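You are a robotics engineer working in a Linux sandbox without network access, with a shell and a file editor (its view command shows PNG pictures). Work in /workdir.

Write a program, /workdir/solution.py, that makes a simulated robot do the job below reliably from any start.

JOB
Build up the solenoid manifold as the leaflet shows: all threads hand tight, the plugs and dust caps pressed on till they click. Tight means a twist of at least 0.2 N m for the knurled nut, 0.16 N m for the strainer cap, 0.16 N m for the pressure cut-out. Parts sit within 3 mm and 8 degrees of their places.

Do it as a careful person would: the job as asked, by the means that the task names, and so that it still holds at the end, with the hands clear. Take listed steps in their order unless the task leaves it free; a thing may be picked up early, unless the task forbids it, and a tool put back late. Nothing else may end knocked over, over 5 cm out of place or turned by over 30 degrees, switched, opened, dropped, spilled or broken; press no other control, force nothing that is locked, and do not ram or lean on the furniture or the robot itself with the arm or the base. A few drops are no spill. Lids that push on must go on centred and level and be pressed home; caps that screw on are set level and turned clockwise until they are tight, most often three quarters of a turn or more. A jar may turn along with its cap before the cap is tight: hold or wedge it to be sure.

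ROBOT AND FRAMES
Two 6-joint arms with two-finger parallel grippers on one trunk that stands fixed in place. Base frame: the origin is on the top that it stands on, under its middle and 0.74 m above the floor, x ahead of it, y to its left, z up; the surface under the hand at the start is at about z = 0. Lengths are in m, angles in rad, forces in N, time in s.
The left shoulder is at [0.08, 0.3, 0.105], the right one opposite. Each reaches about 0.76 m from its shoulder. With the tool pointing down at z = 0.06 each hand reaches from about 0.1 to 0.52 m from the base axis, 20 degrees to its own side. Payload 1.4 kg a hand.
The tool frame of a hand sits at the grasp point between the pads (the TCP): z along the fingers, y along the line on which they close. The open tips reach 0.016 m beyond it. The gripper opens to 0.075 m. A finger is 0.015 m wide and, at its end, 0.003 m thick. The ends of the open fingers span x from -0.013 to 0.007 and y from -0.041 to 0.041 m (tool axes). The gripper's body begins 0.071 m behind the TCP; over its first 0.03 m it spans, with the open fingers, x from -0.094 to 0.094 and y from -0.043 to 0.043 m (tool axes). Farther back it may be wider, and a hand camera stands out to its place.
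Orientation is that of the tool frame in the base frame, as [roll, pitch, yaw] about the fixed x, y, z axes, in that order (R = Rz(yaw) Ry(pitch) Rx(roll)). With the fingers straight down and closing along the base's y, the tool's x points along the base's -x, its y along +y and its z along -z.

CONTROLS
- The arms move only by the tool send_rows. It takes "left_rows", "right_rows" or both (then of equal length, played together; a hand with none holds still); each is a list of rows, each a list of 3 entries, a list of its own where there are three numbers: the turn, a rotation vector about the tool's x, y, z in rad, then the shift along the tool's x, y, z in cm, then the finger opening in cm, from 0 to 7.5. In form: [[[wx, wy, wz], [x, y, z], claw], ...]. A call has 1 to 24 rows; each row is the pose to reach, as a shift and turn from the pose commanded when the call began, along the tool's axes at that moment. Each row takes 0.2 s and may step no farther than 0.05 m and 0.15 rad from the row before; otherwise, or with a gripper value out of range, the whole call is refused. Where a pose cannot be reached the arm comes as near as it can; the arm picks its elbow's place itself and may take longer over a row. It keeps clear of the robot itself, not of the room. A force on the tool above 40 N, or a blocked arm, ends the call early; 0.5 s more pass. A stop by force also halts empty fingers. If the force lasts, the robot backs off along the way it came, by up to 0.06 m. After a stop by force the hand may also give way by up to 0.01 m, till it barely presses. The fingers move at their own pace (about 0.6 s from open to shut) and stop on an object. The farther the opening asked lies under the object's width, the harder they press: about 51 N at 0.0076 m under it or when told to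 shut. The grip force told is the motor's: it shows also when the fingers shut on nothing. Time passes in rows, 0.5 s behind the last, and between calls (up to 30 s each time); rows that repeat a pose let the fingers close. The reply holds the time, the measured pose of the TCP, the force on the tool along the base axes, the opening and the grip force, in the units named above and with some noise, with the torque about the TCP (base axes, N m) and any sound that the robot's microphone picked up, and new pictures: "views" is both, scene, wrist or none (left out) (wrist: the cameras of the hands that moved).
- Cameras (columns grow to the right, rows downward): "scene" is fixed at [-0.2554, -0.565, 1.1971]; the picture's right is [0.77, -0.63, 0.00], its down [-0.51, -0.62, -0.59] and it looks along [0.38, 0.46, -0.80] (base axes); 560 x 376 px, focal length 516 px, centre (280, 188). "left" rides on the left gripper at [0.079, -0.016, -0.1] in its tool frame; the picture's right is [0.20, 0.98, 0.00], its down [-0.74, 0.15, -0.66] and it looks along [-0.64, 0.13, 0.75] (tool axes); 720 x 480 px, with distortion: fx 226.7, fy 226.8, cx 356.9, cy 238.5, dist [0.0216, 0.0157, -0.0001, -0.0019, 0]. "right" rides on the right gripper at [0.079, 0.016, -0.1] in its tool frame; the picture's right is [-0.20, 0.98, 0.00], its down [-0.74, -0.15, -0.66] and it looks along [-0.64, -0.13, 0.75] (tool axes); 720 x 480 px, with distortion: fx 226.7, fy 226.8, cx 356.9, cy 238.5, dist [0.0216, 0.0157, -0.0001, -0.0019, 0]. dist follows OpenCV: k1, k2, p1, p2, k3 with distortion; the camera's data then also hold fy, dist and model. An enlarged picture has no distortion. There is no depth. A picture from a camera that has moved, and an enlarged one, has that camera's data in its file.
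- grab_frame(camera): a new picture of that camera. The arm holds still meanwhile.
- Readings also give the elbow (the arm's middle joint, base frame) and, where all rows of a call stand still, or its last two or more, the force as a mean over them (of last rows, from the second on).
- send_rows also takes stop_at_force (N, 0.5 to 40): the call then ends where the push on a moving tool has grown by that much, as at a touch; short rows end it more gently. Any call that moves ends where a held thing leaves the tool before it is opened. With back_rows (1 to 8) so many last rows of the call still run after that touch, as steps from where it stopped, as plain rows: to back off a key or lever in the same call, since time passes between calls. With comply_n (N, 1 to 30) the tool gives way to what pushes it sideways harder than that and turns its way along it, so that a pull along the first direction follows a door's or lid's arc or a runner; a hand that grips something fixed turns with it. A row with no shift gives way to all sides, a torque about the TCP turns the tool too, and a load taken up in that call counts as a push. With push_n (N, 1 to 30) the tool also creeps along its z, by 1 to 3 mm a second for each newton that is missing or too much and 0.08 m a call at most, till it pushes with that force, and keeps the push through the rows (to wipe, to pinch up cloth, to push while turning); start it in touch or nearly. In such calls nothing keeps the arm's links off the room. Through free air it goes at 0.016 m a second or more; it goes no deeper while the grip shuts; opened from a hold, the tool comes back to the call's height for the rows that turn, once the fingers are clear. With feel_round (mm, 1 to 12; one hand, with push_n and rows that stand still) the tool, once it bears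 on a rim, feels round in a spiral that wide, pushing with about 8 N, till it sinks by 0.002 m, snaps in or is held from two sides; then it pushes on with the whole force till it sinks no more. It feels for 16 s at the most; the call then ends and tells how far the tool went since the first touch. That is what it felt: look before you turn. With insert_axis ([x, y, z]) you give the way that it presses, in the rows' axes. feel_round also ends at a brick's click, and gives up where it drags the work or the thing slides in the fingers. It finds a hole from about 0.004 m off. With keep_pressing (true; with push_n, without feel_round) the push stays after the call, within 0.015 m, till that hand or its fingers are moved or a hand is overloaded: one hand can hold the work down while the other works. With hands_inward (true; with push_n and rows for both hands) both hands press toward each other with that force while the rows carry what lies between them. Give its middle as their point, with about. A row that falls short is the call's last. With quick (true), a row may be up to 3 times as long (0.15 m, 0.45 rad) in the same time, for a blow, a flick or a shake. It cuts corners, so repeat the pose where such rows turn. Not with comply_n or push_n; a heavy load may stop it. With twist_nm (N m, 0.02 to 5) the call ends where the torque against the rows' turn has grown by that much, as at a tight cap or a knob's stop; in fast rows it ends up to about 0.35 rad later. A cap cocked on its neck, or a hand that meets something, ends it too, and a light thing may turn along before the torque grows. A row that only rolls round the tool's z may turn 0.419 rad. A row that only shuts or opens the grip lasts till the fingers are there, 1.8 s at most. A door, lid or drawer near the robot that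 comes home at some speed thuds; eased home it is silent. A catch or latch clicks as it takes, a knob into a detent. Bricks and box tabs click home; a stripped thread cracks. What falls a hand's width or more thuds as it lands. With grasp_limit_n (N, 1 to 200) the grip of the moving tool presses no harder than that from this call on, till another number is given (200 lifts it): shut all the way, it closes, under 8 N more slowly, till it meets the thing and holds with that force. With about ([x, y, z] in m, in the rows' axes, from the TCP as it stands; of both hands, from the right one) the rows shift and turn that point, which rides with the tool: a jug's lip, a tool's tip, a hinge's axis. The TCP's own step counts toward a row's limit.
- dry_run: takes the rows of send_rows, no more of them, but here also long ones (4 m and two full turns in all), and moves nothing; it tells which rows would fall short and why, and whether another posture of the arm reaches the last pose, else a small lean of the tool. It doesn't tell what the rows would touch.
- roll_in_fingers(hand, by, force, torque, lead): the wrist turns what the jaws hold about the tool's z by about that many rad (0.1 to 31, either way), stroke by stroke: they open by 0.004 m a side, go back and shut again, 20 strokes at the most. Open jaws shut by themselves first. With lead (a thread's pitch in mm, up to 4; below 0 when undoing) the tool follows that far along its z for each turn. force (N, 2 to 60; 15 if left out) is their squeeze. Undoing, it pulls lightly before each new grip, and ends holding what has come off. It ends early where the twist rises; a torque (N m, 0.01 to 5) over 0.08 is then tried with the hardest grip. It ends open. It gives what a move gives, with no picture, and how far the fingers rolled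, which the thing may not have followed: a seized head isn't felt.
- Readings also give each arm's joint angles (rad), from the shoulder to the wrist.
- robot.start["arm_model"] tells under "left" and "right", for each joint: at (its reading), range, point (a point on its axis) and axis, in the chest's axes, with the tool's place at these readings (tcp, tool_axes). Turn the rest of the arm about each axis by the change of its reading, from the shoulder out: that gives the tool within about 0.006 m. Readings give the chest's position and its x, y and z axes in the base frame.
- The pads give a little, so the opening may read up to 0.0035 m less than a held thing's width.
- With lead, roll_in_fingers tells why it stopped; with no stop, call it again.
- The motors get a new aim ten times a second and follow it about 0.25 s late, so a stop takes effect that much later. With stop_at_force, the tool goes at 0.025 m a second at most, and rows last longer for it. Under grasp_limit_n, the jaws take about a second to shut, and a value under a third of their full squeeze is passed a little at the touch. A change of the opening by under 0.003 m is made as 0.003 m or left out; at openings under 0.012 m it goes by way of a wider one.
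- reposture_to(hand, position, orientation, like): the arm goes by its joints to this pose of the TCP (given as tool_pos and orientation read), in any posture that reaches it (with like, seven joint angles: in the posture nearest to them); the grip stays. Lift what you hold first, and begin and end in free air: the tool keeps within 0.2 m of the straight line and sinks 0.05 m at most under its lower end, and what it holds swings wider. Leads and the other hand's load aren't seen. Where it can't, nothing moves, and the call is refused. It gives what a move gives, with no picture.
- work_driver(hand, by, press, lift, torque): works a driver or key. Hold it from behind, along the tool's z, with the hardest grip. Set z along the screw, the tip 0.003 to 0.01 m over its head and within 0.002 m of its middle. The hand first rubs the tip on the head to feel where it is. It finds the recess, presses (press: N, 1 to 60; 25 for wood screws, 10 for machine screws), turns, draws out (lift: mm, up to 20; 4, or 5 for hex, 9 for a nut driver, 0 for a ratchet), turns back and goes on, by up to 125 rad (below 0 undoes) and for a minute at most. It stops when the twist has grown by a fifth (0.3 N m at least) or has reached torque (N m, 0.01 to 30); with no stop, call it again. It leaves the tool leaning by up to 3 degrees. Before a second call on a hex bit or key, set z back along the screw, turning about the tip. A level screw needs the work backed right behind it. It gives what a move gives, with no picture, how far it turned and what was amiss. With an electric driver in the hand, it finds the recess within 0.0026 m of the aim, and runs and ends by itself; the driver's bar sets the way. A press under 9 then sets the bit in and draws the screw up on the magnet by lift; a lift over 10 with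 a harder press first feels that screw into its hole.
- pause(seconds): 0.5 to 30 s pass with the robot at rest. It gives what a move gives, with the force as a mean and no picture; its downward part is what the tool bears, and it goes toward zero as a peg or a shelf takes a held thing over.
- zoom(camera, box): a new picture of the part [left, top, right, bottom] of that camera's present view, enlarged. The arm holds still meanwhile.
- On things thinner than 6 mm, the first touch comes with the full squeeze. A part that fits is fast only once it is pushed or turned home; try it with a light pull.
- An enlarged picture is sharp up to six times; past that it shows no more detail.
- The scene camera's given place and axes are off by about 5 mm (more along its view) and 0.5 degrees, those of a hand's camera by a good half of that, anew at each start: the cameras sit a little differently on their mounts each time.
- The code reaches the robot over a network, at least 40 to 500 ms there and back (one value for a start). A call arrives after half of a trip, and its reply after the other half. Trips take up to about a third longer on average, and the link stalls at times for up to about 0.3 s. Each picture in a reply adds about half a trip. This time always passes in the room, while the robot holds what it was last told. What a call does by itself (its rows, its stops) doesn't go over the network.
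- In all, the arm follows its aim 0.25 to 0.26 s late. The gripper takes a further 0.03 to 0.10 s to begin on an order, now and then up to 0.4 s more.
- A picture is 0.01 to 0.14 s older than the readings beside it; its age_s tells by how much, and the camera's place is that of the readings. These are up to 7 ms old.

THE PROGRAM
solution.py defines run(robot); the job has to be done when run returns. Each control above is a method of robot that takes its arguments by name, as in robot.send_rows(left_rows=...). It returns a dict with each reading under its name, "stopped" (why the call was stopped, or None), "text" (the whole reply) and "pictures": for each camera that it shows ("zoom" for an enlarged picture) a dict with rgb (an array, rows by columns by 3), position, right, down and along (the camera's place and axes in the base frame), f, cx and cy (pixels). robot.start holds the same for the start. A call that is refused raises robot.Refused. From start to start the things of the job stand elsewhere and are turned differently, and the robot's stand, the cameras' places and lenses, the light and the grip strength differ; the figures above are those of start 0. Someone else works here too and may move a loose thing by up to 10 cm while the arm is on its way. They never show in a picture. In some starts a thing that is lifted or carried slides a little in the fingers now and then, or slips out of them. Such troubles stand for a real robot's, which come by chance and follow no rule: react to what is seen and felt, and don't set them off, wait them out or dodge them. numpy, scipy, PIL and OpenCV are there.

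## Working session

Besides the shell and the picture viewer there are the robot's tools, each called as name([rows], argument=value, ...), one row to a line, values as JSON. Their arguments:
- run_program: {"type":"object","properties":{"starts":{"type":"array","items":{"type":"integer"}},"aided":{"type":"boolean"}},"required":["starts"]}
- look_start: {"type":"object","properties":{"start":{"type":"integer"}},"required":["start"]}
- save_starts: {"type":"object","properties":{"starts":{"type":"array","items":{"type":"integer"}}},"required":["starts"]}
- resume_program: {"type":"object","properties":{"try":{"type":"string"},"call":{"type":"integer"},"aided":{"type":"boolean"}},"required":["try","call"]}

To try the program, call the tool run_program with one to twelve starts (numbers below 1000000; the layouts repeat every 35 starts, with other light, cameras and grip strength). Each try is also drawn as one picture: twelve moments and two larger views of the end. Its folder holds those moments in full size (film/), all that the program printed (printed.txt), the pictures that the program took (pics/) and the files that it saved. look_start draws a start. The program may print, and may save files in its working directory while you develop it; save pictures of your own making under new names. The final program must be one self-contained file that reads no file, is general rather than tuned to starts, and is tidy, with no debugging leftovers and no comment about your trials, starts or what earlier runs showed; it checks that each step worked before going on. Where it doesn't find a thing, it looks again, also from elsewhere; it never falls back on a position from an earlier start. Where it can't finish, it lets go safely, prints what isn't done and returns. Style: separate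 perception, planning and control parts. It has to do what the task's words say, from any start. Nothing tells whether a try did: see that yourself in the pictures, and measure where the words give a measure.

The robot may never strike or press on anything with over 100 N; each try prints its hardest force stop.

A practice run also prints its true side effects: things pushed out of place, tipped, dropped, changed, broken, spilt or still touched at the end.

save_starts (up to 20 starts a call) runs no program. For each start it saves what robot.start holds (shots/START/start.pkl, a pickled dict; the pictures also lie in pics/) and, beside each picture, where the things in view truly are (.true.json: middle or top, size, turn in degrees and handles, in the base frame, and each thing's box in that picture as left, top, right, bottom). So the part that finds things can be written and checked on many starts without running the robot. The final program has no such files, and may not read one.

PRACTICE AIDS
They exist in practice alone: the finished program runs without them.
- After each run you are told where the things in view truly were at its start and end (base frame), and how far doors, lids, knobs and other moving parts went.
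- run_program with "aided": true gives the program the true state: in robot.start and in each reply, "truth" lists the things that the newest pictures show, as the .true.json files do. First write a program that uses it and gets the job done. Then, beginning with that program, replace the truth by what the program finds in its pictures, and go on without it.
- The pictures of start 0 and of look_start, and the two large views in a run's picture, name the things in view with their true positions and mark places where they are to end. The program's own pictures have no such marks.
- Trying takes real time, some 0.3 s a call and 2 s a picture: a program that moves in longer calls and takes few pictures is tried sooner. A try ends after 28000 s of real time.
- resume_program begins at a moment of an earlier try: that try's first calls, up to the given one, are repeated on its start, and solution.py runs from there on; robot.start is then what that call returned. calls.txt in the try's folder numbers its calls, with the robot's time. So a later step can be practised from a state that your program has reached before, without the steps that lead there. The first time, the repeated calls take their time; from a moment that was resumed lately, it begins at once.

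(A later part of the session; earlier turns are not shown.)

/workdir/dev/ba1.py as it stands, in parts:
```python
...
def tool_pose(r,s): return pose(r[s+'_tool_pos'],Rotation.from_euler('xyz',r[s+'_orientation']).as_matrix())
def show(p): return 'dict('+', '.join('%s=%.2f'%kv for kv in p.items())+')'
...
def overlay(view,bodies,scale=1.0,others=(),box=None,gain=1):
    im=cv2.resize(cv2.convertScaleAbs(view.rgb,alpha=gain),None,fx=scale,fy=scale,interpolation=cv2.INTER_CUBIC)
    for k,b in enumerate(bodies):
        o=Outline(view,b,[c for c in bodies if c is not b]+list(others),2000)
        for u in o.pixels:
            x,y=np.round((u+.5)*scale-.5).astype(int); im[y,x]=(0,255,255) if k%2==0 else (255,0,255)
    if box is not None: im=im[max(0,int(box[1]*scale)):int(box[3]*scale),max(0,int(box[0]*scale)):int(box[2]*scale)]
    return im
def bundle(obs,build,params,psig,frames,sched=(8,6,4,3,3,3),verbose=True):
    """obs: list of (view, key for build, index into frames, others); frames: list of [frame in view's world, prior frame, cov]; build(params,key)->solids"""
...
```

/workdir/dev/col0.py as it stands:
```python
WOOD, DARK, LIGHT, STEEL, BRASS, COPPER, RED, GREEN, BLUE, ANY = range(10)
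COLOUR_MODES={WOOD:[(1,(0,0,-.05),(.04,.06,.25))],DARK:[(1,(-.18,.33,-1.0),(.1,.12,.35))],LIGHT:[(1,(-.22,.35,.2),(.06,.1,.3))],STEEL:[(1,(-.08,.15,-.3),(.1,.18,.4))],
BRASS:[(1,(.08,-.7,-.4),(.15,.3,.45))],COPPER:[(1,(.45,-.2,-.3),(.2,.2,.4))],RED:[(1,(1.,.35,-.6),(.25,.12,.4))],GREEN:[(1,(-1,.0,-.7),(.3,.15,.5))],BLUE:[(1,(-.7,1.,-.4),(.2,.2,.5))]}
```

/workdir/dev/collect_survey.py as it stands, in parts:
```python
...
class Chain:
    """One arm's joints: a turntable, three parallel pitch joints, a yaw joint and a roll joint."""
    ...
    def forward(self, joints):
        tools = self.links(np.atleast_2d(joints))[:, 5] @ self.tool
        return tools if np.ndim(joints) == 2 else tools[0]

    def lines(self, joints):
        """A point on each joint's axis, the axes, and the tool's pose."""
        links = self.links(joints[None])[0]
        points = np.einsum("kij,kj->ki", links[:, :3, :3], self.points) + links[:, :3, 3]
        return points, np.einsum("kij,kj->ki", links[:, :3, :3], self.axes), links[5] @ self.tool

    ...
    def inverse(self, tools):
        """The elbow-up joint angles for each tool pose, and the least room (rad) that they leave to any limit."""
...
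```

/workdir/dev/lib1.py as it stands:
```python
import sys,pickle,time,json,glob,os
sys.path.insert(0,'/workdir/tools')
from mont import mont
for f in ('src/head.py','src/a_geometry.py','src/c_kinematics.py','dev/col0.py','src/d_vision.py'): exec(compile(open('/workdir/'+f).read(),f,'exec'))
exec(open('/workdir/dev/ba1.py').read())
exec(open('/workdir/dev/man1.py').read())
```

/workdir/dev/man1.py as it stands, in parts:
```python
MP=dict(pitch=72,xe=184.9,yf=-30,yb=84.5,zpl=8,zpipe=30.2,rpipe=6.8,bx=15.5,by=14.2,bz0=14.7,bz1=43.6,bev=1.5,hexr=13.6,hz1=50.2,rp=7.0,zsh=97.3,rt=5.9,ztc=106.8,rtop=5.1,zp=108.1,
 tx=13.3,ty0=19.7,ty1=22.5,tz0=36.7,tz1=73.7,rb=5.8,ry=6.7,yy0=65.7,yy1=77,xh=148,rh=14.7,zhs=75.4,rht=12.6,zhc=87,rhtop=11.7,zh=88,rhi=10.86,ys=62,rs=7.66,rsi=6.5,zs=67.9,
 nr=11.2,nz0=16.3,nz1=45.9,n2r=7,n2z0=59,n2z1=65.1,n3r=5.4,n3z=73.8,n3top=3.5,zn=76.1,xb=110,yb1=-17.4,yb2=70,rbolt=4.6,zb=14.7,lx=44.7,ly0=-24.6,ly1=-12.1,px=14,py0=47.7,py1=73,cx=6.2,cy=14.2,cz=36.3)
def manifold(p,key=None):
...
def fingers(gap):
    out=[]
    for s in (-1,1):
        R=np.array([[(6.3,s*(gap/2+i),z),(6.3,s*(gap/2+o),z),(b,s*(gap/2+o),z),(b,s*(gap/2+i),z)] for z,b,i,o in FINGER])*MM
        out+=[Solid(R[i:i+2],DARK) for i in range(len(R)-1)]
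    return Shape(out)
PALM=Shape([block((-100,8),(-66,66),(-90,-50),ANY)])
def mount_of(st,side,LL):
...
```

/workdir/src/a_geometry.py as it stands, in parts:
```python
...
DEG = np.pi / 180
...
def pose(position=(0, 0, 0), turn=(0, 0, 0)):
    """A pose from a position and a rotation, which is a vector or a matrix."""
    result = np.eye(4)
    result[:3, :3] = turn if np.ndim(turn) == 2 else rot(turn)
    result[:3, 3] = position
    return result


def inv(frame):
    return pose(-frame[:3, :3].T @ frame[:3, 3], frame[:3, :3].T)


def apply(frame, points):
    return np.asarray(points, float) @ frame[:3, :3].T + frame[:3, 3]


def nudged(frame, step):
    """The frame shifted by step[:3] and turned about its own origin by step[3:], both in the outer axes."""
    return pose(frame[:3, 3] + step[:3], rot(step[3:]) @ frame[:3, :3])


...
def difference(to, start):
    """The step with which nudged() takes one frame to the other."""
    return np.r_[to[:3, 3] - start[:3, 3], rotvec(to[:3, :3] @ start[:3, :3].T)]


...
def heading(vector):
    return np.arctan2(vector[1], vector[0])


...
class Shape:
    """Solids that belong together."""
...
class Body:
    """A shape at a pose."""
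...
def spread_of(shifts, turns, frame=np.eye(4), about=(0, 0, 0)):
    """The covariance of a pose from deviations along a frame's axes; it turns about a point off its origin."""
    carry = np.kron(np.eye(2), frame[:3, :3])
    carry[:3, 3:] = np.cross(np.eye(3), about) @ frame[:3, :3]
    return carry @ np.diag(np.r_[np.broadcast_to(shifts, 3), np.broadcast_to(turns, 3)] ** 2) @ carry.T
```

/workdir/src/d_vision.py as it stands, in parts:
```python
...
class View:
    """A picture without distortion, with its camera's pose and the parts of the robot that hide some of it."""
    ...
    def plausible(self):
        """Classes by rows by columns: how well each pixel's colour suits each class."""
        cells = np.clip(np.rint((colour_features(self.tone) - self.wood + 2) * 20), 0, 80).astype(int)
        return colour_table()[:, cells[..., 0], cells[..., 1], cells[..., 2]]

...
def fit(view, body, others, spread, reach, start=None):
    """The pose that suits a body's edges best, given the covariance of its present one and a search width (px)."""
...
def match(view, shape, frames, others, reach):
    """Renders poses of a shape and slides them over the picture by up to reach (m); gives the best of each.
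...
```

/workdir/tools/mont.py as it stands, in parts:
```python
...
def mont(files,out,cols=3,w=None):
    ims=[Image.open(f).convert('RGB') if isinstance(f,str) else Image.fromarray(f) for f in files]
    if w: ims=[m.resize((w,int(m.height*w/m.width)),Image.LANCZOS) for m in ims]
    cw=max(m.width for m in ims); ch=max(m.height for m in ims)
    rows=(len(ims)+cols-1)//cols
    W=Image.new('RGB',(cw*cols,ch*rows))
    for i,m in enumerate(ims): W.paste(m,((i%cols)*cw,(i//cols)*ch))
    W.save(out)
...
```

View /tmp/a.png

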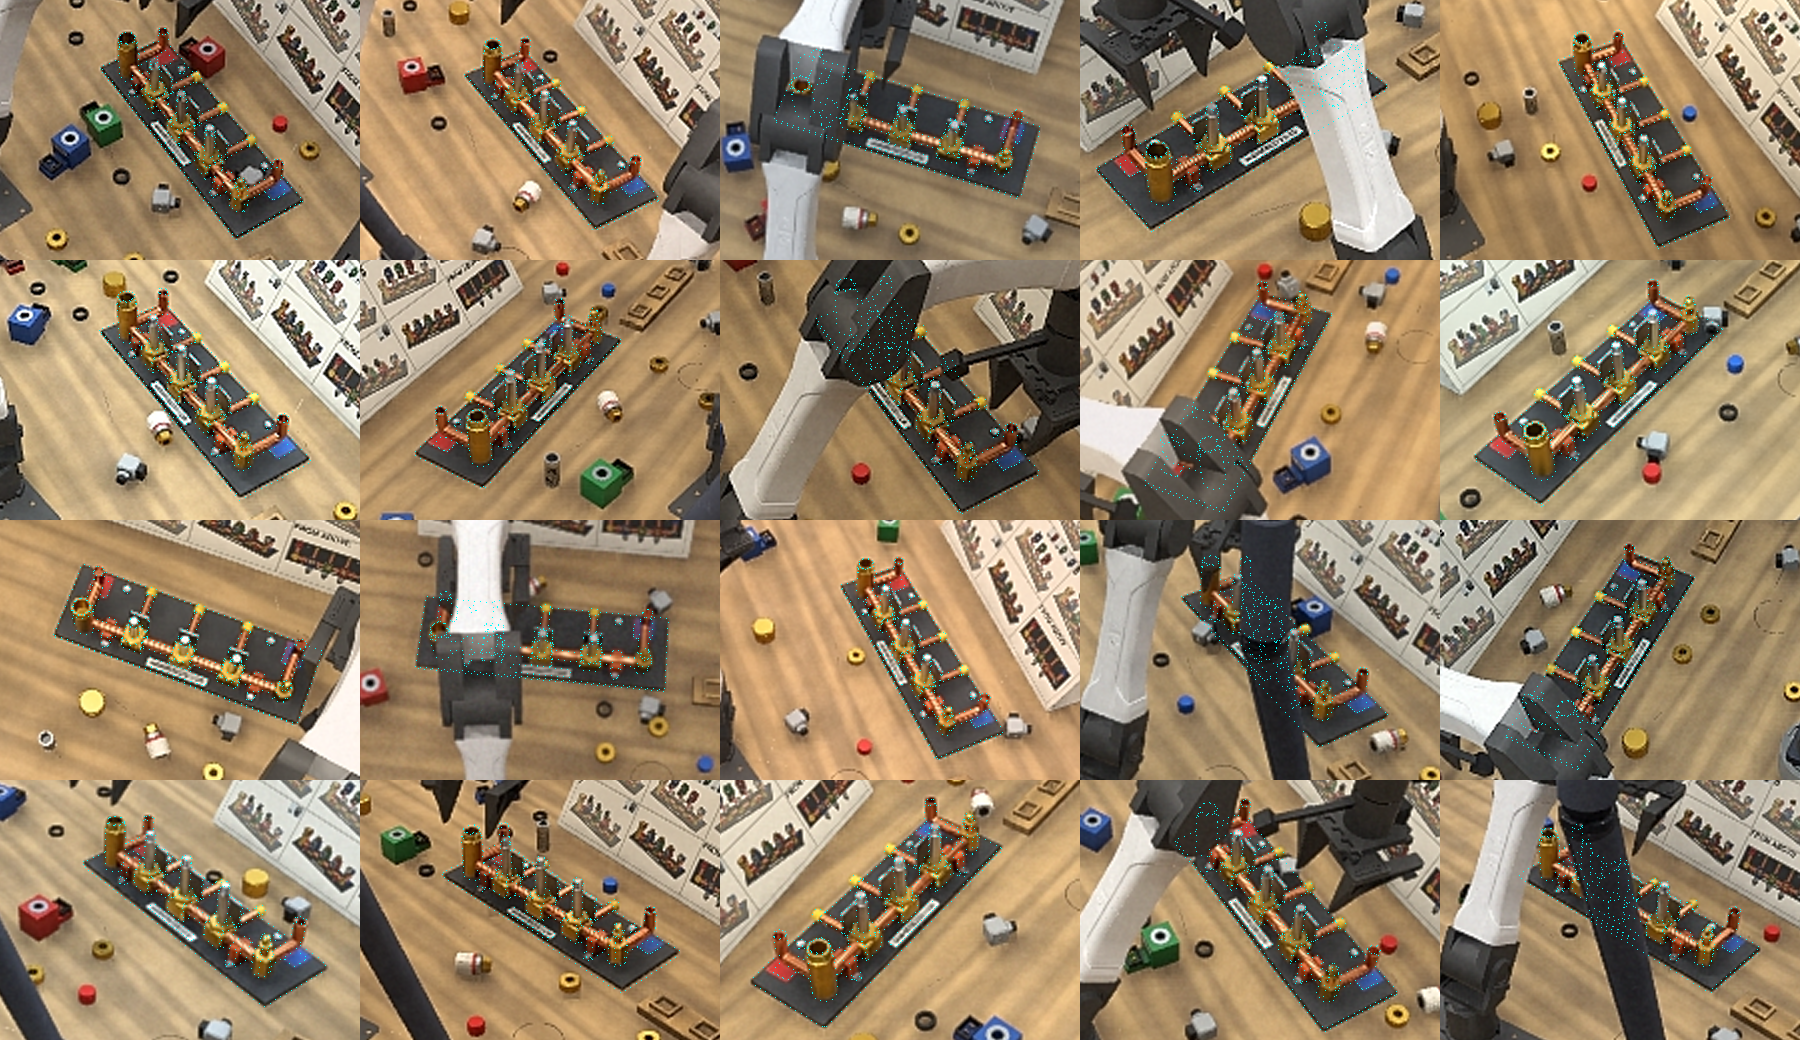

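```bash
cd /workdir && cat > /tmp/t.py <<'E'
exec(open('/workdir/dev/lib1.py').read())
S=Shape(manifold(MP));MF=pickle.load(open('dev/manifolds.pkl','rb'));ims=[];OUT=[]
for s in (0,2,7,9):
    st,L=pickle.load(open('runs/008_start%d/log.pkl'%s,'rb'));L=L[18:]
    if s==0: L+=[dict(l,side='left') for l in pickle.load(open('runs/006_start0/log.pkl','rb')) if l['name'][0]=='z']
    for side in ('left','right'):
        M=mount_of(st,side,L)
        for l in L:
            if l['side']!=side: continue
            v=View(l['pic']);T=tool_pose(l['read'],side);v.camera=T@M;v.robot=[Body(fingers(75),T),Body(PALM,T)]
            t0=time.time();best=None
            for m in match(v,S,[nudged(MF[s],np.r_[0,0,0,0,0,a*DEG]) for a in (-9,-6,-3,0,3,6,9)],[],0.04)[:3]:
                C=spread_of(.01,.05,about=MF[s][:3,3]-v.eye)
                f=fit(v,Body(S,m.frame),[],C,25)
                for k in range(3):
                    if f.quality<.6: f=fit(v,Body(S,f.frame),[],C,10)
                if best is None or f.quality>best.quality: best=f
                if f.quality>.6: break
            f=best
            d=difference(MF[s]@inv(f.frame)@T,T)
            print(s,l['name'],round(f.quality,2),f.count,d[:3]*1000,d[3:]/DEG,round(time.time()-t0,1))
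            OUT.append(dict(s=s,side=side,name=l['name'],q=f.quality,v=v,frame=f.frame,T=T,read=l['read'],info=f.information,M=M,cmd=l.get('cmd')))
for o in OUT: o['v'].__dict__.pop('plausible',None)
pickle.dump([dict(o,v=None,pic=dict(rgb=o['v'].rgb,f=o['v'].f,cx=o['v'].centre[0]+.5,cy=o['v'].centre[1]+.5,position=o['v'].eye,right=o['v'].camera[:3,0],down=o['v'].camera[:3,1],along=o['v'].camera[:3,2])) for o in OUT],open('dev/views.pkl','wb'))
E
python /tmp/t.py 2>&1 | sed 's/\([0-9]\.[0-9]\)[0-9]* /\1 /g' | head -120
```

```text
left mount q [0.87, 0.85, 0.85, 0.81, 0.8, 0.76, 0.76, 0.75, 0.75, 0.72, 0.68, 0.67, 0.66] sd [0.0  0.1  0.2 0.6 0.9 0.8077]
0 ml0 0.6 1412 [11.7 -2.8  1.6325] [0.5 0.0 3.0309] 0.4
0 ml1 0.5 1013 [ 8.8 -3.8  0.5384] [0.6 1.1 2.6044] 1.5
0 ml2 0.6 1440 [10.6 -3.3  1.4993] [0.1 0.0 2.8347] 0.3
0 ml3 0.6 1640 [ 8.8 -0.0  2.1137] [-1.1 -1.3  2.4024] 0.3
0 ml4 0.6 1528 [11.0 -4.7  1.9996] [0.3 0.0 2.8941] 0.3
0 ml5 0.5 1443 [ 8.8 -3.6  2.1862] [0.8 1.4 2.7845] 1.7
0 ml6 0.5 1518 [ 9.4 -4.3  1.1381] [ 0.8 -0.1  3.0619] 1.8
0 ml7 0.6 1152 [ 5.7 -3.9  0.8232] [-0.3  0.7  2.4742] 0.2
0 ml8 0.6 1342 [7.8 0.1 1.3583] [ 0.6 -0.5  3.1873] 0.6
0 ml9 0.6 1226 [ 6.2 -0.1 -0.1603] [0.1 0.6 2.9685] 0.2
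0 z0 0.6 1345 [10.6 -4.9  2.2153] [0.2  0.0 3.1997] 0.4
0 z1 0.5 1443 [10.3 -5.2  1.9735] [ 0.4 -0.0   3.1118] 1.7
0 z2 0.5 1531 [10.4 -4.9  1.5272] [ 0.6 -0.1  3.1634] 1.9
0 z3 0.5 1489 [ 9.6 -4.5  1.0729] [ 0.8 -0.1   3.1 ] 1.9
0 z4 0.6 1242 [10.2 -4.8  0.6543] [ 0.8 -0.0  2.8072] 0.4
0 z5 0.6 1587 [11.0 -4.0  1.1925] [0.4 0.0 2.7828] 1.5
0 z6 0.5 1312 [11.1 -3.2  1.1058] [0.3 0.2 2.8046] 1.6
0 z7 0.6 905 [11.9 -3.9  2.0626] [0.2 0.0 2.8842] 0.2
0 z8 0.6 1631 [ 7.8 -3.5  2.5744] [0.3 0.0 3.0577] 0.6
0 z9 0.6 1582 [ 7.5  -3.0  2.4436] [ 0.5 -0.2  3.0815] 0.5
0 z10 0.5 1361 [ 7.3  -1.9  1.6751] [ 0.6 -0.4  3.1476] 1.6
0 z11 0.6 1081 [ 6.9  -5.4  0.9018] [-0.7  1.0  2.3491] 0.5
0 z12 0.6 962 [ 8.3 -6.4  1.3057] [-1.2  0.2  2.3185] 0.3
0 z13 0.0 0 [ 7.4 42.9 -0.    ] [ 0. -0.  9.] 0.1
0 z14 0.5 1238 [10.8 -5.3  2.6546] [0.7 0.5 2.7409] 1.6
0 z15 0.5 846 [11.7 -2.8    5.8577] [0.9 3.0 2.8316] 1.3
right mount q [0.72, 0.68, 0.68] sd [0.0 0.0  0.1 0.1 0.7  0.4348]
0 mr0 0.5 1449 [10.4 -8.4  5.3706] [-2.3  -1.1 -0.0268] 1.6
0 mr1 0.5 1489 [  6.5 -10.8  -1.8457] [-1.8 -0.4  0.1631] 1.7
0 mr2 0.5 1432 [10.4 -8.3  5.1259] [-2.2 -1.1 -0.0812] 1.7
0 mr3 0.5 1430 [ 9.4 -8.9  2.7462] [-2.2 -0.9 -0.6533] 1.7
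0 mr4 0.5 1442 [ 8.9  -6.8  5.4951] [-2.5 -1.0  0.2977] 1.7
0 mr5 0.5 1495 [10.2 -8.2  0.4406] [-2.2 -1.0 -0.8804] 1.8
left mount q [0.74, 0.73, 0.72, 0.63, 0.61] sd [0.0 0.1 0.0 0.5 0.6 0.6245]
2 ml0 0.5 1438 [-13.2   3.8  -0.2492] [ 1.0  3.3 -0.5375] 1.8
2 ml1 0.6 1265 [-14.3 -10.6  -3.3465] [-1.5  3.1 -0.6222] 0.9
2 ml2 0.5 1267 [-9.6  9.6  3.2006] [ 2.3  2.7 -0.4887] 1.6
2 ml3 0.3 1290 [-49.2  10.6  16.9932] [1.9 1.7 1.4 ] 1.5
2 ml4 0.6 1491 [-12.3   3.5   2.3855] [ 0.7  3.3 -0.5 ] 0.6
2 ml5 0.6 1416 [-13.4   5.6  -2.7376] [ 1.3  3.4 -0.4252] 0.5
2 ml6 0.6 1280 [-9.0 10.1  2.6652] [ 2.6  2.6 -0.4598] 1.6
2 ml7 0.5 1502 [-15.5  -0.0  -2.9849] [-0.1  3.5 -0.9465] 1.7
2 ml8 0.5 1494 [-10.6   7.1   3.3087] [ 1.8  3.3  -0.4088] 1.8
2 ml9 0.4 1191 [-21.3   1.1  -3.0522] [ 1.8  2.6  -0.0956] 1.5
left mount q [0.83] sd [0. 0. 0. 0. 0. 0.]
7 ml0 0.6 1492 [-9.4 14.0 -0.3917] [0.6  0.3 2.0133] 0.5
7 ml1 0.3 1389 [-20.7  26.5   9.3505] [ 0.0 -0.1  0.9458] 1.7
right mount q [0.76, 0.75, 0.74, 0.71, 0.69] sd [0.0 0.0 0.1 0.7 0.7 0.4958]
7 mr0 0.5 1503 [-7.3  4.9   1.7467] [-2.3  3.6  3.3 ] 1.7
7 mr1 0.4 1262 [-1.8 -7.3 -2.9753] [-1.7  2.8  2.7067] 1.6
7 mr2 0.6 1374 [-2.3  5.1  -1.2 ] [-3.6  2.5  3.7233] 1.5
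7 mr3 0.3 1633 [ 3.7 -4.5  2.2005] [-2.9  0.6  3.3851] 1.8
7 mr4 0.7 1365 [-9.6  3.6 -3.5142] [-3.1  3.2  3.7683] 0.4
7 mr5 0.4 1528 [ -6.3 -11.5   1.4986] [-3.4  2.4  4.5961] 1.8
7 mr6 0.6 1462 [0.7 0.5 0.7785] [-4.4  1.5   3.6 ] 1.9
7 mr7 0.6 1669 [-11.1  27.7  -7.5146] [0.6  0.8 2.2327] 0.3
7 mr8 0.5 1268 [-0.1  -0.2  1.1366] [-4.0  2.2  3.5313] 1.8
7 mr9 0.6 1290 [-8.7  6.6  -0.7604] [-1.9  2.9  3.6714] 0.6
left mount q [0.86, 0.86, 0.85, 0.83, 0.83] sd [0.0 0.0 0.0 0.3 0.8 0.4612]
9 ml0 0.5 1088 [-3.5  6.0 -0.0009] [ 1.2 -0.4  2.8634] 1.5
9 ml1 0.6 1716 [-5.9 10.2 -1.0468] [0.3 0.2 2.7222] 0.3
9 ml2 0.5 1524 [-4.0 10.3  0.0095] [ 1.3 -0.4  2.9627] 1.6
9 ml3 0.6 1519 [-6.6 12.0 -0.1015] [0.3 0.2 2.5923] 0.2
9 ml4 0.5 1002 [-4.1  5.8  0.4725] [ 1.1 -0.4  2.6025] 1.4
9 ml5 0.5 1724 [-5.0  10.0 -0.7253] [0.7 0.1 2.8836] 1.9
9 ml6 0.6 1518 [-5.2  9.5   1.0756] [ 1.2 -0.2  2.8407] 1.7
9 ml7 0.6 1275 [-6.5  8.8  0.4 ] [1.4  1.0 2.4428] 0.5
9 ml8 0.6 1549 [-4.5  8.8 -0.6493] [ 1.1 -0.4  2.9803] 0.3
9 ml9 0.6 1476 [-6.2  7.5  1.9559] [0.2 0.6 2.5407] 0.9
right mount q [0.72, 0.71, 0.71, 0.7, 0.68] sd [0.2 0.2 0.2 0.6 1.6 1.6737]
9 mr0 0.5 1221 [-1.8  1.9   3.7996] [-2.1  2.9 -0.9702] 1.4
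9 mr1 0.5 1406 [-5.4 -2.5 -6.9 ] [-1.6   1.5 -1.2392] 1.6
9 mr2 0.6 1024 [ 2.5 -4.2 -1.5668] [-3.2  1.2  -0.6 ] 0.4
9 mr3 0.6 1275 [ 0.1 -4.0 -5.5872] [-2.8  1.6 -0.3086] 0.3
9 mr4 0.6 906 [-0.1 -7.7  4.3664] [-2.3  1.6 -0.1285] 0.3
9 mr5 0.5 1394 [-17.2    7.7   8.0 ] [-1.8  3.1 -2.4484] 1.5
9 mr6 0.6 1144 [ 0.7 -1.5  2.6  ] [-3.2  1.6 -0.7933] 0.3
9 mr7 0.6 1465 [-1.2 -0.1 -6.3635] [-2.0  2.4 -0.7073] 0.4
9 mr8 0.6 1440 [ 0.7  -2.2  2.4435] [-3.4  1.3 -0.7572] 0.4
9 mr9 0.6 1145 [-2.1  0.5 -3.3224] [-1.8   2.7 -1.1 ] 0.3
```

```bash
cd /workdir && cat > dev/err0.py <<'E'
from scipy.optimize import least_squares
def torques(c,q):
    P,A,T=c.lines(q)
    ms=[(1,1.5,(P[1]+P[2])/2),(2,1.0,(P[2]+P[3])/2),(3,.45,(P[3]+P[4])/2),(4,.4,P[5]),(5,.75,apply(T,[-.035,0,-.085]))]
    return np.array([sum(m*A[j]@np.cross(p-P[j],-9.81*Z) for k,m,p in ms if k>=j) for j in range(6)])
def chain_of(s,side):
    st=pickle.load(open('shots/%d/start.pkl'%s,'rb'));return Chain(st['arm_model'][side],np.array([0,0,0.105]))
E
cat > /tmp/t.py <<'E'
exec(open('/workdir/dev/lib1.py').read());exec(open('/workdir/dev/err0.py').read())
S=Shape(manifold(MP));MF=pickle.load(open('dev/manifolds.pkl','rb'));V=pickle.load(open('dev/views.pkl','rb'))
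CH={sd:chain_of(0,sd) for sd in('left','right')}
for o in V:
    c=CH[o['side']];o['qq']=c.inverse(o['T'])[0][0];o['tau']=torques(c,o['qq'])
    v=View(o['pic']);v.robot=[Body(fingers(75),o['T']),Body(PALM,o['T'])];o['v']=v
print(V[0]['tau'],V[0]['qq'],V[0]['read']['left_joint angles'])
def model(o,x):
    k=3+12*(o['side']=='right');return CH[o['side']].forward(o['qq']+x[k:k+6]+x[k+6:k+12]*o['tau'])
sig=np.r_[.02,.02,.05,np.tile(np.r_[[.04]*6,0.001,.003,.003,.01,.01,.01],2)]
for s in (0,2,7,9):
    W=[o for o in V if o['s']==s and o['count' if 0 else 'q']>.1]
    man=lambda x:nudged(pose([*MF[s][:2,3],0],Z*heading(MF[s][:,0])),np.r_[x[:2],0,0,0,x[2]])
    def res(x): return np.concatenate([difference(man(x)@inv(o['frame'])@o['T'],model(o,x))/np.repeat([.001,.004],3)*(o['q']>.45) for o in W]+[x/sig])
    for it in range(2):
        x=least_squares(res,np.zeros(27),loss='soft_l1',x_scale=sig).x
        if it==0:
          for o in W:
            F=o['T']@inv(model(o,x))@man(x);f=fit(o['v'],Body(S,F),[],spread_of(.005,.02,about=F[:3,3]-o['v'].eye),10)
            if f.quality>o['q']-.01: o['frame'],o['q'],o['info']=f.frame,f.quality,f.information
            o['v'].__dict__.pop('plausible',None)
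    print('start',s,'man',man(x)[:2,3],heading(man(x)[:,0])/DEG);print(' off',x[3:9]/DEG,x[15:21]/DEG);print(' comp',x[9:15]*1000,x[21:27]*1000)
    for o in W:
        d=difference(man(x)@inv(o['frame'])@o['T'],model(o,x));o['man']=man(x)
        dq=CH[o['side']].inverse(man(x)@inv(o['frame'])@o['T'])[0][0]-o['qq']
        print('  ',o['name'].ljust(4),'%.2f'%o['q'],' '.join('%5.1f'%a for a in np.r_[d[:3]*1000,d[3:]/DEG]),'| dq',' '.join('%5.2f'%a for a in dq/DEG),'| tau',' '.join('%5.2f'%a for a in o['tau'][1:]))
pickle.dump([dict(o,v=None) for o in V],open('dev/views.pkl','wb'))
E
python /tmp/t.py
```

```text
[ 0.      4.0862  5.2178  0.0891  0.0653 -0.0004] [ 0.4391 -0.1309  1.7813  1.4855  1.5721  1.4466] [0.44, -0.129, 0.0, 1.78, 1.487, 1.573, 1.447]
start 0 man [0.3293 0.1678] -96.09927800083378
 off [-0.2877 -0.3077 -0.3633  0.5974  0.5093  3.2725] [ 0.5415  0.4062 -1.9402  2.273   2.2908 -0.2502]
 comp [0.     0.459  0.4205 5.4787 4.7647 0.0771] [ 0.      1.5046 -0.8476  0.0345  1.5271  0.8229]
   ml0  0.64   0.2   0.6   0.1  -0.0   0.1   0.1 | dq -0.48 -0.19 -0.26  0.67  0.46  3.18 | tau  4.09  5.22  0.09  0.07 -0.00
   ml1  0.53  -1.5  -0.2  -0.9   0.1  -0.2  -0.2 | dq  0.12 -0.62  0.11  0.56  0.84  3.49 | tau  1.71  5.50  0.41  0.31 -0.02
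   ml2  0.63  -1.0  -0.6   0.3  -0.3  -0.1  -0.1 | dq -0.27 -0.44  0.13  0.41  0.30  3.19 | tau  6.93  5.27  0.11  0.07 -0.00
   ml3  0.64  -1.3   0.5  -0.8   0.2  -0.3   0.1 | dq  0.38 -0.27  0.17  0.86  0.76  4.21 | tau  1.33  5.29  0.11 -0.49 -0.01
   ml4  0.68   0.0  -0.2   0.6  -0.1  -0.0  -0.0 | dq -0.31 -0.15 -0.35  0.67  0.41  3.21 | tau  6.38  5.20  0.05  0.05  0.00
   ml5  0.58   0.7   1.2   0.3   0.1   0.0   0.0 | dq -0.56 -0.05 -0.46  0.95  0.63  2.99 | tau  4.01  5.28  0.31  0.31 -0.03
   ml6  0.58   0.6   0.4  -0.4   0.2   0.0   0.1 | dq -0.34  0.08 -0.37  0.73  0.68  3.34 | tau  7.76  5.17  0.03  0.03 -0.00
   ml7  0.61  -1.0  -1.1   0.2   0.4  -0.0  -0.3 | dq  0.22 -0.01 -0.45  1.16  0.83  3.34 | tau  3.76  5.76  0.85 -0.12  0.02
   ml8  0.65  -0.6   0.3  -0.9   0.1  -0.3   0.2 | dq -0.03 -0.36  0.17  0.34  0.80  3.77 | tau  4.51  5.28  0.11 -0.07  0.00
   ml9  0.68  -1.2   0.1  -0.5  -0.1  -0.3   0.1 | dq -0.10 -0.63  0.43  0.31  0.70  3.50 | tau  5.70  5.80  0.62  0.06  0.02
   z0   0.59   1.0   0.6   0.4  -0.2  -0.1   0.3 | dq -0.55 -0.00 -0.50  0.63  0.33  3.32 | tau  6.70  5.20  0.03  0.01 -0.00
   z1   0.59   0.9   0.1   0.2  -0.1  -0.1   0.2 | dq -0.41 -0.06 -0.39  0.57  0.44  3.34 | tau  7.07  5.19  0.03  0.02 -0.00
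   z2   0.54   1.0   0.3  -0.0   0.0  -0.1   0.2 | dq -0.40 -0.02 -0.35  0.55  0.58  3.41 | tau  8.03  5.17  0.03  0.04 -0.00
   z3   0.57   0.8   0.4  -0.4   0.2  -0.0   0.2 | dq -0.36  0.13 -0.44  0.73  0.69  3.40 | tau  8.96  5.17  0.04  0.04 -0.00
   z4   0.67  -0.6  -0.3  -0.6   0.2   0.0  -0.1 | dq -0.11  0.01 -0.25  0.69  0.69  3.34 | tau  8.16  5.22  0.05  0.06  0.00
   z5   0.60  -0.3  -0.0  -0.1  -0.2   0.1  -0.1 | dq -0.36 -0.15 -0.14  0.58  0.34  3.07 | tau  6.97  5.24  0.08  0.06  0.00
   z6   0.55  -0.7  -0.1  -0.4  -0.2   0.1  -0.1 | dq -0.36 -0.24 -0.04  0.57  0.34  3.09 | tau  5.66  5.27  0.09  0.06 -0.00
   z7   0.62   0.2  -0.2   0.6  -0.2  -0.1  -0.0 | dq -0.37 -0.21 -0.29  0.61  0.30  3.15 | tau  5.49  5.25  0.07  0.06  0.00
   z8   0.68   0.2  -0.4   0.3  -0.1  -0.1   0.2 | dq -0.28 -0.21 -0.28  0.53  0.42  3.46 | tau  5.71  5.23  0.06 -0.06 -0.00
   z9   0.65   0.3  -0.1   0.3  -0.0  -0.2   0.2 | dq -0.28 -0.18 -0.26  0.53  0.56  3.45 | tau  6.36  5.22  0.05 -0.05 -0.00
   z10  0.57   0.0   0.0  -0.4   0.0  -0.3   0.2 | dq -0.20 -0.27  0.07  0.28  0.70  3.59 | tau  7.18  5.23  0.07 -0.06  0.00
   z11  0.66  -0.2  -1.4   0.1   0.2  -0.0  -0.3 | dq  0.05  0.01 -0.43  0.99  0.68  3.21 | tau  4.63  6.03  0.98 -0.02 -0.00
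   z12  0.61   0.0  -1.8   0.3  -0.0   0.0  -0.3 | dq  0.02 -0.04 -0.41  0.92  0.47  3.31 | tau  3.75  5.95  0.93 -0.13  0.00
   z14  0.56   0.5  -0.5   0.5   0.1   0.3  -0.2 | dq -0.18  0.26 -0.71  0.95  0.54  3.20 | tau  4.58  5.21  0.04  0.02  0.00
   z15  0.50   1.6   2.0   4.2   0.3   3.2  -0.1 | dq -1.75  2.27 -3.29  3.99 -1.20  1.71 | tau  6.01  5.15  0.04  0.04 -0.00
   mr0  0.58   0.6  -0.6  -0.2  -0.0   0.0  -0.2 | dq  0.40  1.08 -2.19  2.28  2.30 -0.22 | tau  7.46  5.25  0.10 -0.06  0.00
   mr1  0.59   0.0  -0.5   0.5   0.1  -0.3   0.2 | dq  0.51  0.81 -2.04  2.12  2.38 -0.50 | tau  7.54  5.29  0.17  0.30 -0.03
   mr2  0.58   0.6  -0.6  -0.3  -0.0   0.1  -0.2 | dq  0.36  1.12 -2.23  2.31  2.20 -0.22 | tau  7.48  5.26  0.10 -0.06  0.00
   mr3  0.57  -0.7   0.1  -0.2  -0.0   0.1  -0.1 | dq  0.62  1.12 -2.15  2.30  2.26 -0.10 | tau  8.57  5.55  0.66 -0.07  0.02
   mr4  0.58  -0.7   1.4   0.2  -0.1  -0.1   0.1 | dq  0.85  1.27 -2.48  2.43  2.43 -0.07 | tau  7.80  5.25  0.11 -0.07  0.00
   mr5  0.58   0.1   0.8   0.3  -0.1   0.0   0.0 | dq  0.61  1.59 -2.88  2.64  2.35 -0.22 | tau  9.43  5.70  0.84  0.05  0.01
start 2 man [0.346  0.2215] -95.02187034150657
 off [-0.0894 -1.203   0.5169  3.4928 -0.0869 -0.7783] [0. 0. 0. 0. 0. 0.]
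 comp [ 0.      1.0873  1.1747  8.3097  4.1892 -1.1102] [0. 0. 0. 0. 0. 0.]
   ml0  0.58   0.7   1.3  -0.5   0.2  -0.2   0.0 | dq -0.23 -0.82  1.03  3.30  0.17 -0.89 | tau  7.35  5.27  0.11  0.07 -0.00
   ml1  0.64  -0.4  -0.5   0.6  -0.3  -0.0  -0.1 | dq -0.30 -1.04  0.69  4.04 -0.41 -0.99 | tau  2.22  5.34  0.57  0.08  0.01
   ml2  0.58  -0.3  -0.1   0.4   0.1  -0.1   0.1 | dq -0.00 -0.81  0.81  3.59  0.00 -0.63 | tau  6.93  5.21  0.04  0.04 -0.00
   ml3  0.54   0.2  -2.4  -0.0   0.1  -0.0  -0.2 | dq  0.98 -1.15  0.94  3.99  0.45 -0.12 | tau  0.44  6.07  1.09 -0.09  0.03
   ml4  0.65   1.4   0.7  -0.1  -0.0  -0.1   0.0 | dq -0.27 -0.56  0.67  3.44 -0.05 -0.92 | tau  7.71  5.20  0.06  0.05 -0.00
   ml5  0.60   0.4   0.8  -0.1  -0.0   0.1   0.1 | dq -0.28 -0.80  0.88  3.80 -0.10 -0.84 | tau  5.80  5.70  0.56  0.14 -0.02
   ml6  0.61  -0.3   0.0   0.2   0.2  -0.1   0.1 | dq  0.01 -0.72  0.80  3.64  0.06 -0.61 | tau  7.65  5.21  0.05  0.05 -0.00
   ml7  0.57  -0.3   1.2   0.2  -0.5   0.1  -0.4 | dq -0.92 -0.87  0.77  4.12 -0.85 -1.88 | tau  2.48  5.43  0.61  0.17 -0.02
   ml8  0.55  -0.1  -0.4   0.2   0.0   0.2   0.2 | dq -0.07 -0.58  0.62  3.72 -0.16 -0.61 | tau  6.76  5.21  0.04 -0.03 -0.00
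   ml9  0.55  -0.9  -3.0  -1.6   0.3  -0.4  -0.5 | dq  1.37 -1.35  1.53  3.55  0.60  0.04 | tau  1.60  5.82  0.75 -0.25  0.03
start 7 man [ 0.3178 -0.1475] -83.79155746220611
 off [ 1.9656  0.4856 -0.7336  0.7283 -0.055   2.3776] [-0.9405 -0.4539  0.3931  3.4877  1.6788 -3.4647]
 comp [ 0.      0.3958 -0.0867  3.3984  0.0678 -0.4601] [ -0.       1.1697   1.2737   8.9375 -10.0176  -0.2059]
   ml0  0.68   0.7  -0.4   0.2   0.0   0.1   0.5 | dq  1.80  0.98 -1.22  0.97 -0.13  2.75 | tau  8.28  5.19  0.05 -0.05  0.00
   ml1  0.62  -0.9   0.2  -0.1   0.0  -0.2  -0.3 | dq  2.14  0.35 -0.24  0.50  0.07  2.17 | tau  8.27  5.74  0.65 -0.29  0.03
   mr0  0.57   1.6  -0.4   1.7   0.1  -0.2  -0.2 | dq -1.16  0.13  0.17  3.73  1.59 -3.46 | tau  6.45  5.20  0.04  0.02 -0.00
   mr1  0.61  -0.2   1.2  -1.0   0.0  -0.0   0.0 | dq -0.74 -0.01  0.99  3.61  1.88 -3.27 | tau  5.81  5.72  0.64 -0.26  0.03
   mr2  0.61  -0.2   1.5  -0.1  -0.0  -0.1   0.1 | dq -0.61 -0.05  0.76  3.44  1.78 -3.22 | tau  5.45  5.24  0.10 -0.07  0.00
   mr3  0.60  -0.5  -1.8  -2.6  -0.3   0.2  -0.3 | dq -1.10 -0.13  1.34  3.23  1.74 -3.31 | tau  4.14  5.07 -0.12 -0.28 -0.01
   mr4  0.71   0.1  -0.3   0.6  -0.1   0.0   0.1 | dq -0.97 -0.06  0.56  3.73  1.72 -3.60 | tau  4.61  5.27  0.10  0.06 -0.00
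   mr5  0.57  -1.4  -0.6  -1.7  -0.1  -0.1   0.0 | dq -0.67 -0.64  1.55  3.50  1.96 -3.25 | tau  3.74  5.50  0.61 -0.09 -0.00
   mr6  0.60   0.5   0.7   0.2  -0.3  -0.2   0.1 | dq -0.70  0.15  0.54  3.56  2.00 -3.28 | tau  5.82  5.18  0.03 -0.03  0.00
   mr7  0.70  -7.7   1.7   0.6   0.2  -0.4   0.0 | dq -4.26 -0.60  1.05  7.52  1.14 -8.83 | tau  0.08  5.26  0.15  0.62  0.02
   mr8  0.57   0.5  -0.4  -0.1  -0.2   0.1  -0.1 | dq -1.02  0.03  0.68  3.58  1.84 -3.43 | tau  4.21  5.20  0.03 -0.02 -0.00
   mr9  0.62   1.9  -0.4   0.5  -0.1  -0.2  -0.0 | dq -1.05  0.05  0.39  3.41  1.69 -3.55 | tau  4.62  5.13 -0.06  0.17 -0.00
start 9 man [ 0.3386 -0.0689] -76.69546561366829
 off [ 1.5803  0.4594 -0.9523  0.8236  0.9086  2.5527] [-1.0052 -0.9638  0.1678  3.025   1.7193  1.3784]
 comp [ 0.      0.3269  0.6864  9.3045  0.6072 -0.4127] [-0.      1.7062  0.8091  3.1167  2.0767 -0.2131]
   ml0  0.54   0.6   0.1   0.4  -0.0  -0.0   0.2 | dq  1.49  0.65 -0.91  0.94  0.94  2.63 | tau  7.52  5.21  0.05  0.05 -0.00
   ml1  0.61  -0.5  -0.7  -0.8   0.1  -0.1  -0.1 | dq  1.80  0.62 -0.60  1.14  1.07  2.66 | tau  3.79  5.94  0.83 -0.22  0.02
   ml2  0.50   0.6   0.9  -0.5   0.2   0.0   0.3 | dq  1.44  0.71 -0.75  0.95  0.95  2.69 | tau  7.99  5.23  0.09 -0.07  0.00
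   ml3  0.68  -1.3   1.0  -1.4   0.1  -0.2  -0.1 | dq  2.06  0.05 -0.15  1.21  1.26  2.80 | tau  0.89  5.89  0.86 -0.23  0.03
   ml4  0.56   0.3  -0.6   0.9   0.1  -0.1  -0.1 | dq  1.68  0.83 -1.27  1.16  1.04  2.57 | tau  7.82  5.18  0.04  0.03  0.00
   ml5  0.56  -0.4  -0.6  -0.5   0.1   0.1   0.1 | dq  1.70  0.78 -0.87  1.21  0.97  2.75 | tau  6.84  5.57  0.53 -0.17  0.01
   ml6  0.60  -0.6  -0.8   0.8   0.1  -0.1   0.1 | dq  1.81  0.74 -1.09  1.13  1.04  2.93 | tau  7.46  5.29  0.13 -0.06  0.00
   ml7  0.60   0.3  -0.5   0.8  -0.1  -0.2  -0.2 | dq  1.63  0.54 -0.87  1.02  0.94  2.42 | tau  6.22  5.52  0.40  0.25 -0.00
   ml8  0.67   0.6   0.4  -1.3   0.1   0.1   0.3 | dq  1.43  0.65 -0.50  0.66  0.87  2.68 | tau  7.95  5.19  0.06 -0.05  0.00
   ml9  0.61  -0.1  -0.0   1.8  -0.4  -0.1  -0.3 | dq  1.45  0.30 -0.84  1.18  0.55  2.22 | tau  5.25  5.75  0.61  0.03 -0.01
   mr0  0.59   0.5   0.1   1.0   0.2   0.4  -0.3 | dq -1.22  0.00 -0.20  3.54  1.45  1.49 | tau  5.32  5.22  0.04 -0.01  0.00
   mr1  0.58   0.6  -1.4  -0.1  -0.2  -0.0   0.1 | dq -1.19 -0.38  0.29  3.29  1.91  1.00 | tau  4.75  5.67  0.49  0.25 -0.01
   mr2  0.61   0.7   0.2  -0.1  -0.1   0.0  -0.0 | dq -1.02 -0.26  0.21  3.10  1.79  1.39 | tau  4.90  5.26  0.10  0.07 -0.00
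   mr3  0.68  -0.4   0.7  -1.4  -0.3  -0.1   0.3 | dq -0.68 -0.41  0.59  2.88  2.03  1.34 | tau  4.83  5.32  0.31  0.21 -0.01
   mr4  0.61  -0.7  -3.4   1.8   0.7   0.3   0.5 | dq -2.18 -1.25  0.38  3.55  1.05 -0.32 | tau  3.81  5.21  0.07 -0.06 -0.00
   mr5  0.62  -3.7   0.4  -1.2   0.5  -0.2  -0.4 | dq -1.83 -1.92  1.29  3.32  1.18  0.95 | tau  0.97  5.33  0.28  0.29 -0.03
   mr6  0.65   1.3   0.4   0.3  -0.1  -0.1  -0.1 | dq -1.02  0.11 -0.04  3.14  1.82  1.51 | tau  8.04  5.20  0.05 -0.04  0.00
   mr7  0.60  -0.4   0.9  -0.3   0.0  -0.2   0.1 | dq -0.80 -0.52  0.68  2.78  1.82  1.45 | tau  6.29  5.40  0.38  0.26 -0.01
   mr8  0.67   0.5   0.9   0.0  -0.1  -0.1  -0.1 | dq -0.86  0.06  0.08  3.12  1.87  1.65 | tau  7.78  5.19  0.05 -0.04 -0.00
   mr9  0.64  -0.6  -0.4  -0.1   0.3   0.1  -0.2 | dq -1.29 -0.83  0.65  3.08  1.44  1.34 | tau  3.27  5.54  0.44  0.16 -0.02
```

```bash
cd /workdir && cat > /tmp/t.py <<'E'
exec(open('/workdir/dev/lib1.py').read());exec(open('/workdir/dev/err0.py').read())
V=[o for o in pickle.load(open('dev/views.pkl','rb')) if o['q']>.53]
obs=[];frames=[]
for o in V:
    v=View(o['pic']);v.robot=[Body(fingers(75),o['T']),Body(PALM,o['T'])];v.plausible=v.plausible.astype(np.float16)
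    frames.append([o['frame'],o['frame'],spread_of(.005,.02)]);obs.append((v,0,len(frames)-1,[]))
P=dict(MP);sig={k:1.5 for k in P};sig['pitch']=sig['zpl']=.01
sd=bundle(obs,manifold,P,sig,frames,(5,4,3,3,3))
print(show(P));print({k:float(v) for k,v in sd.items() if v>.15})
for o,f in zip(V,frames): o['frame']=f[0]
pickle.dump(V,open('dev/views2.pkl','wb'));pickle.dump(P,open('dev/MP.pkl','wb'))
S=Shape(manifold(P))
mont([overlay(obs[k][0],[Body(S,frames[k][0])],1.4) for k in (0,13,30,55)],'/tmp/a.png',2)
E
time python /tmp/t.py
```

```text
reach 5 n 142847 inl 0.592 med 0.56
reach 4 n 139490 inl 0.617 med 0.52
reach 3 n 138462 inl 0.63 med 0.48
reach 3 n 137845 inl 0.632 med 0.47
reach 3 n 138007 inl 0.633 med 0.46
dict(pitch=72.01, xe=184.11, yf=-28.96, yb=84.24, zpl=7.99, zpipe=28.79, rpipe=7.02, bx=15.85, by=15.17, bz0=15.19, bz1=40.62, bev=1.72, hexr=13.83, hz1=48.34, rp=6.99, zsh=93.94, rt=6.74, ztc=98.73, rtop=5.20, zp=105.62, tx=13.25, ty0=19.82, ty1=22.75, tz0=35.48, tz1=71.34, rb=5.76, ry=6.70, yy0=65.80, yy1=77.26, xh=148.05, rh=14.55, zhs=72.88, rht=12.79, zhc=85.72, rhtop=11.70, zh=85.86, rhi=10.71, ys=61.95, rs=7.40, rsi=6.45, zs=65.41, nr=11.19, nz0=17.24, nz1=44.24, n2r=7.14, n2z0=57.16, n2z1=62.86, n3r=5.38, n3z=71.46, n3top=3.60, zn=73.91, xb=110.08, yb1=-17.09, yb2=70.43, rbolt=4.68, zb=13.13, lx=45.32, ly0=-24.87, ly1=-12.26, px=14.17, py0=47.17, py1=72.43, cx=7.15, cy=14.19, cz=34.75)
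{'zsh': 0.21, 'ztc': 0.32, 'rhtop': 1.5, 'nz0': 0.23, 'n2z0': 0.2, 'py1': 0.34}
real	1m18.111s
user	1m45.859s
sys	0m9.878s
```

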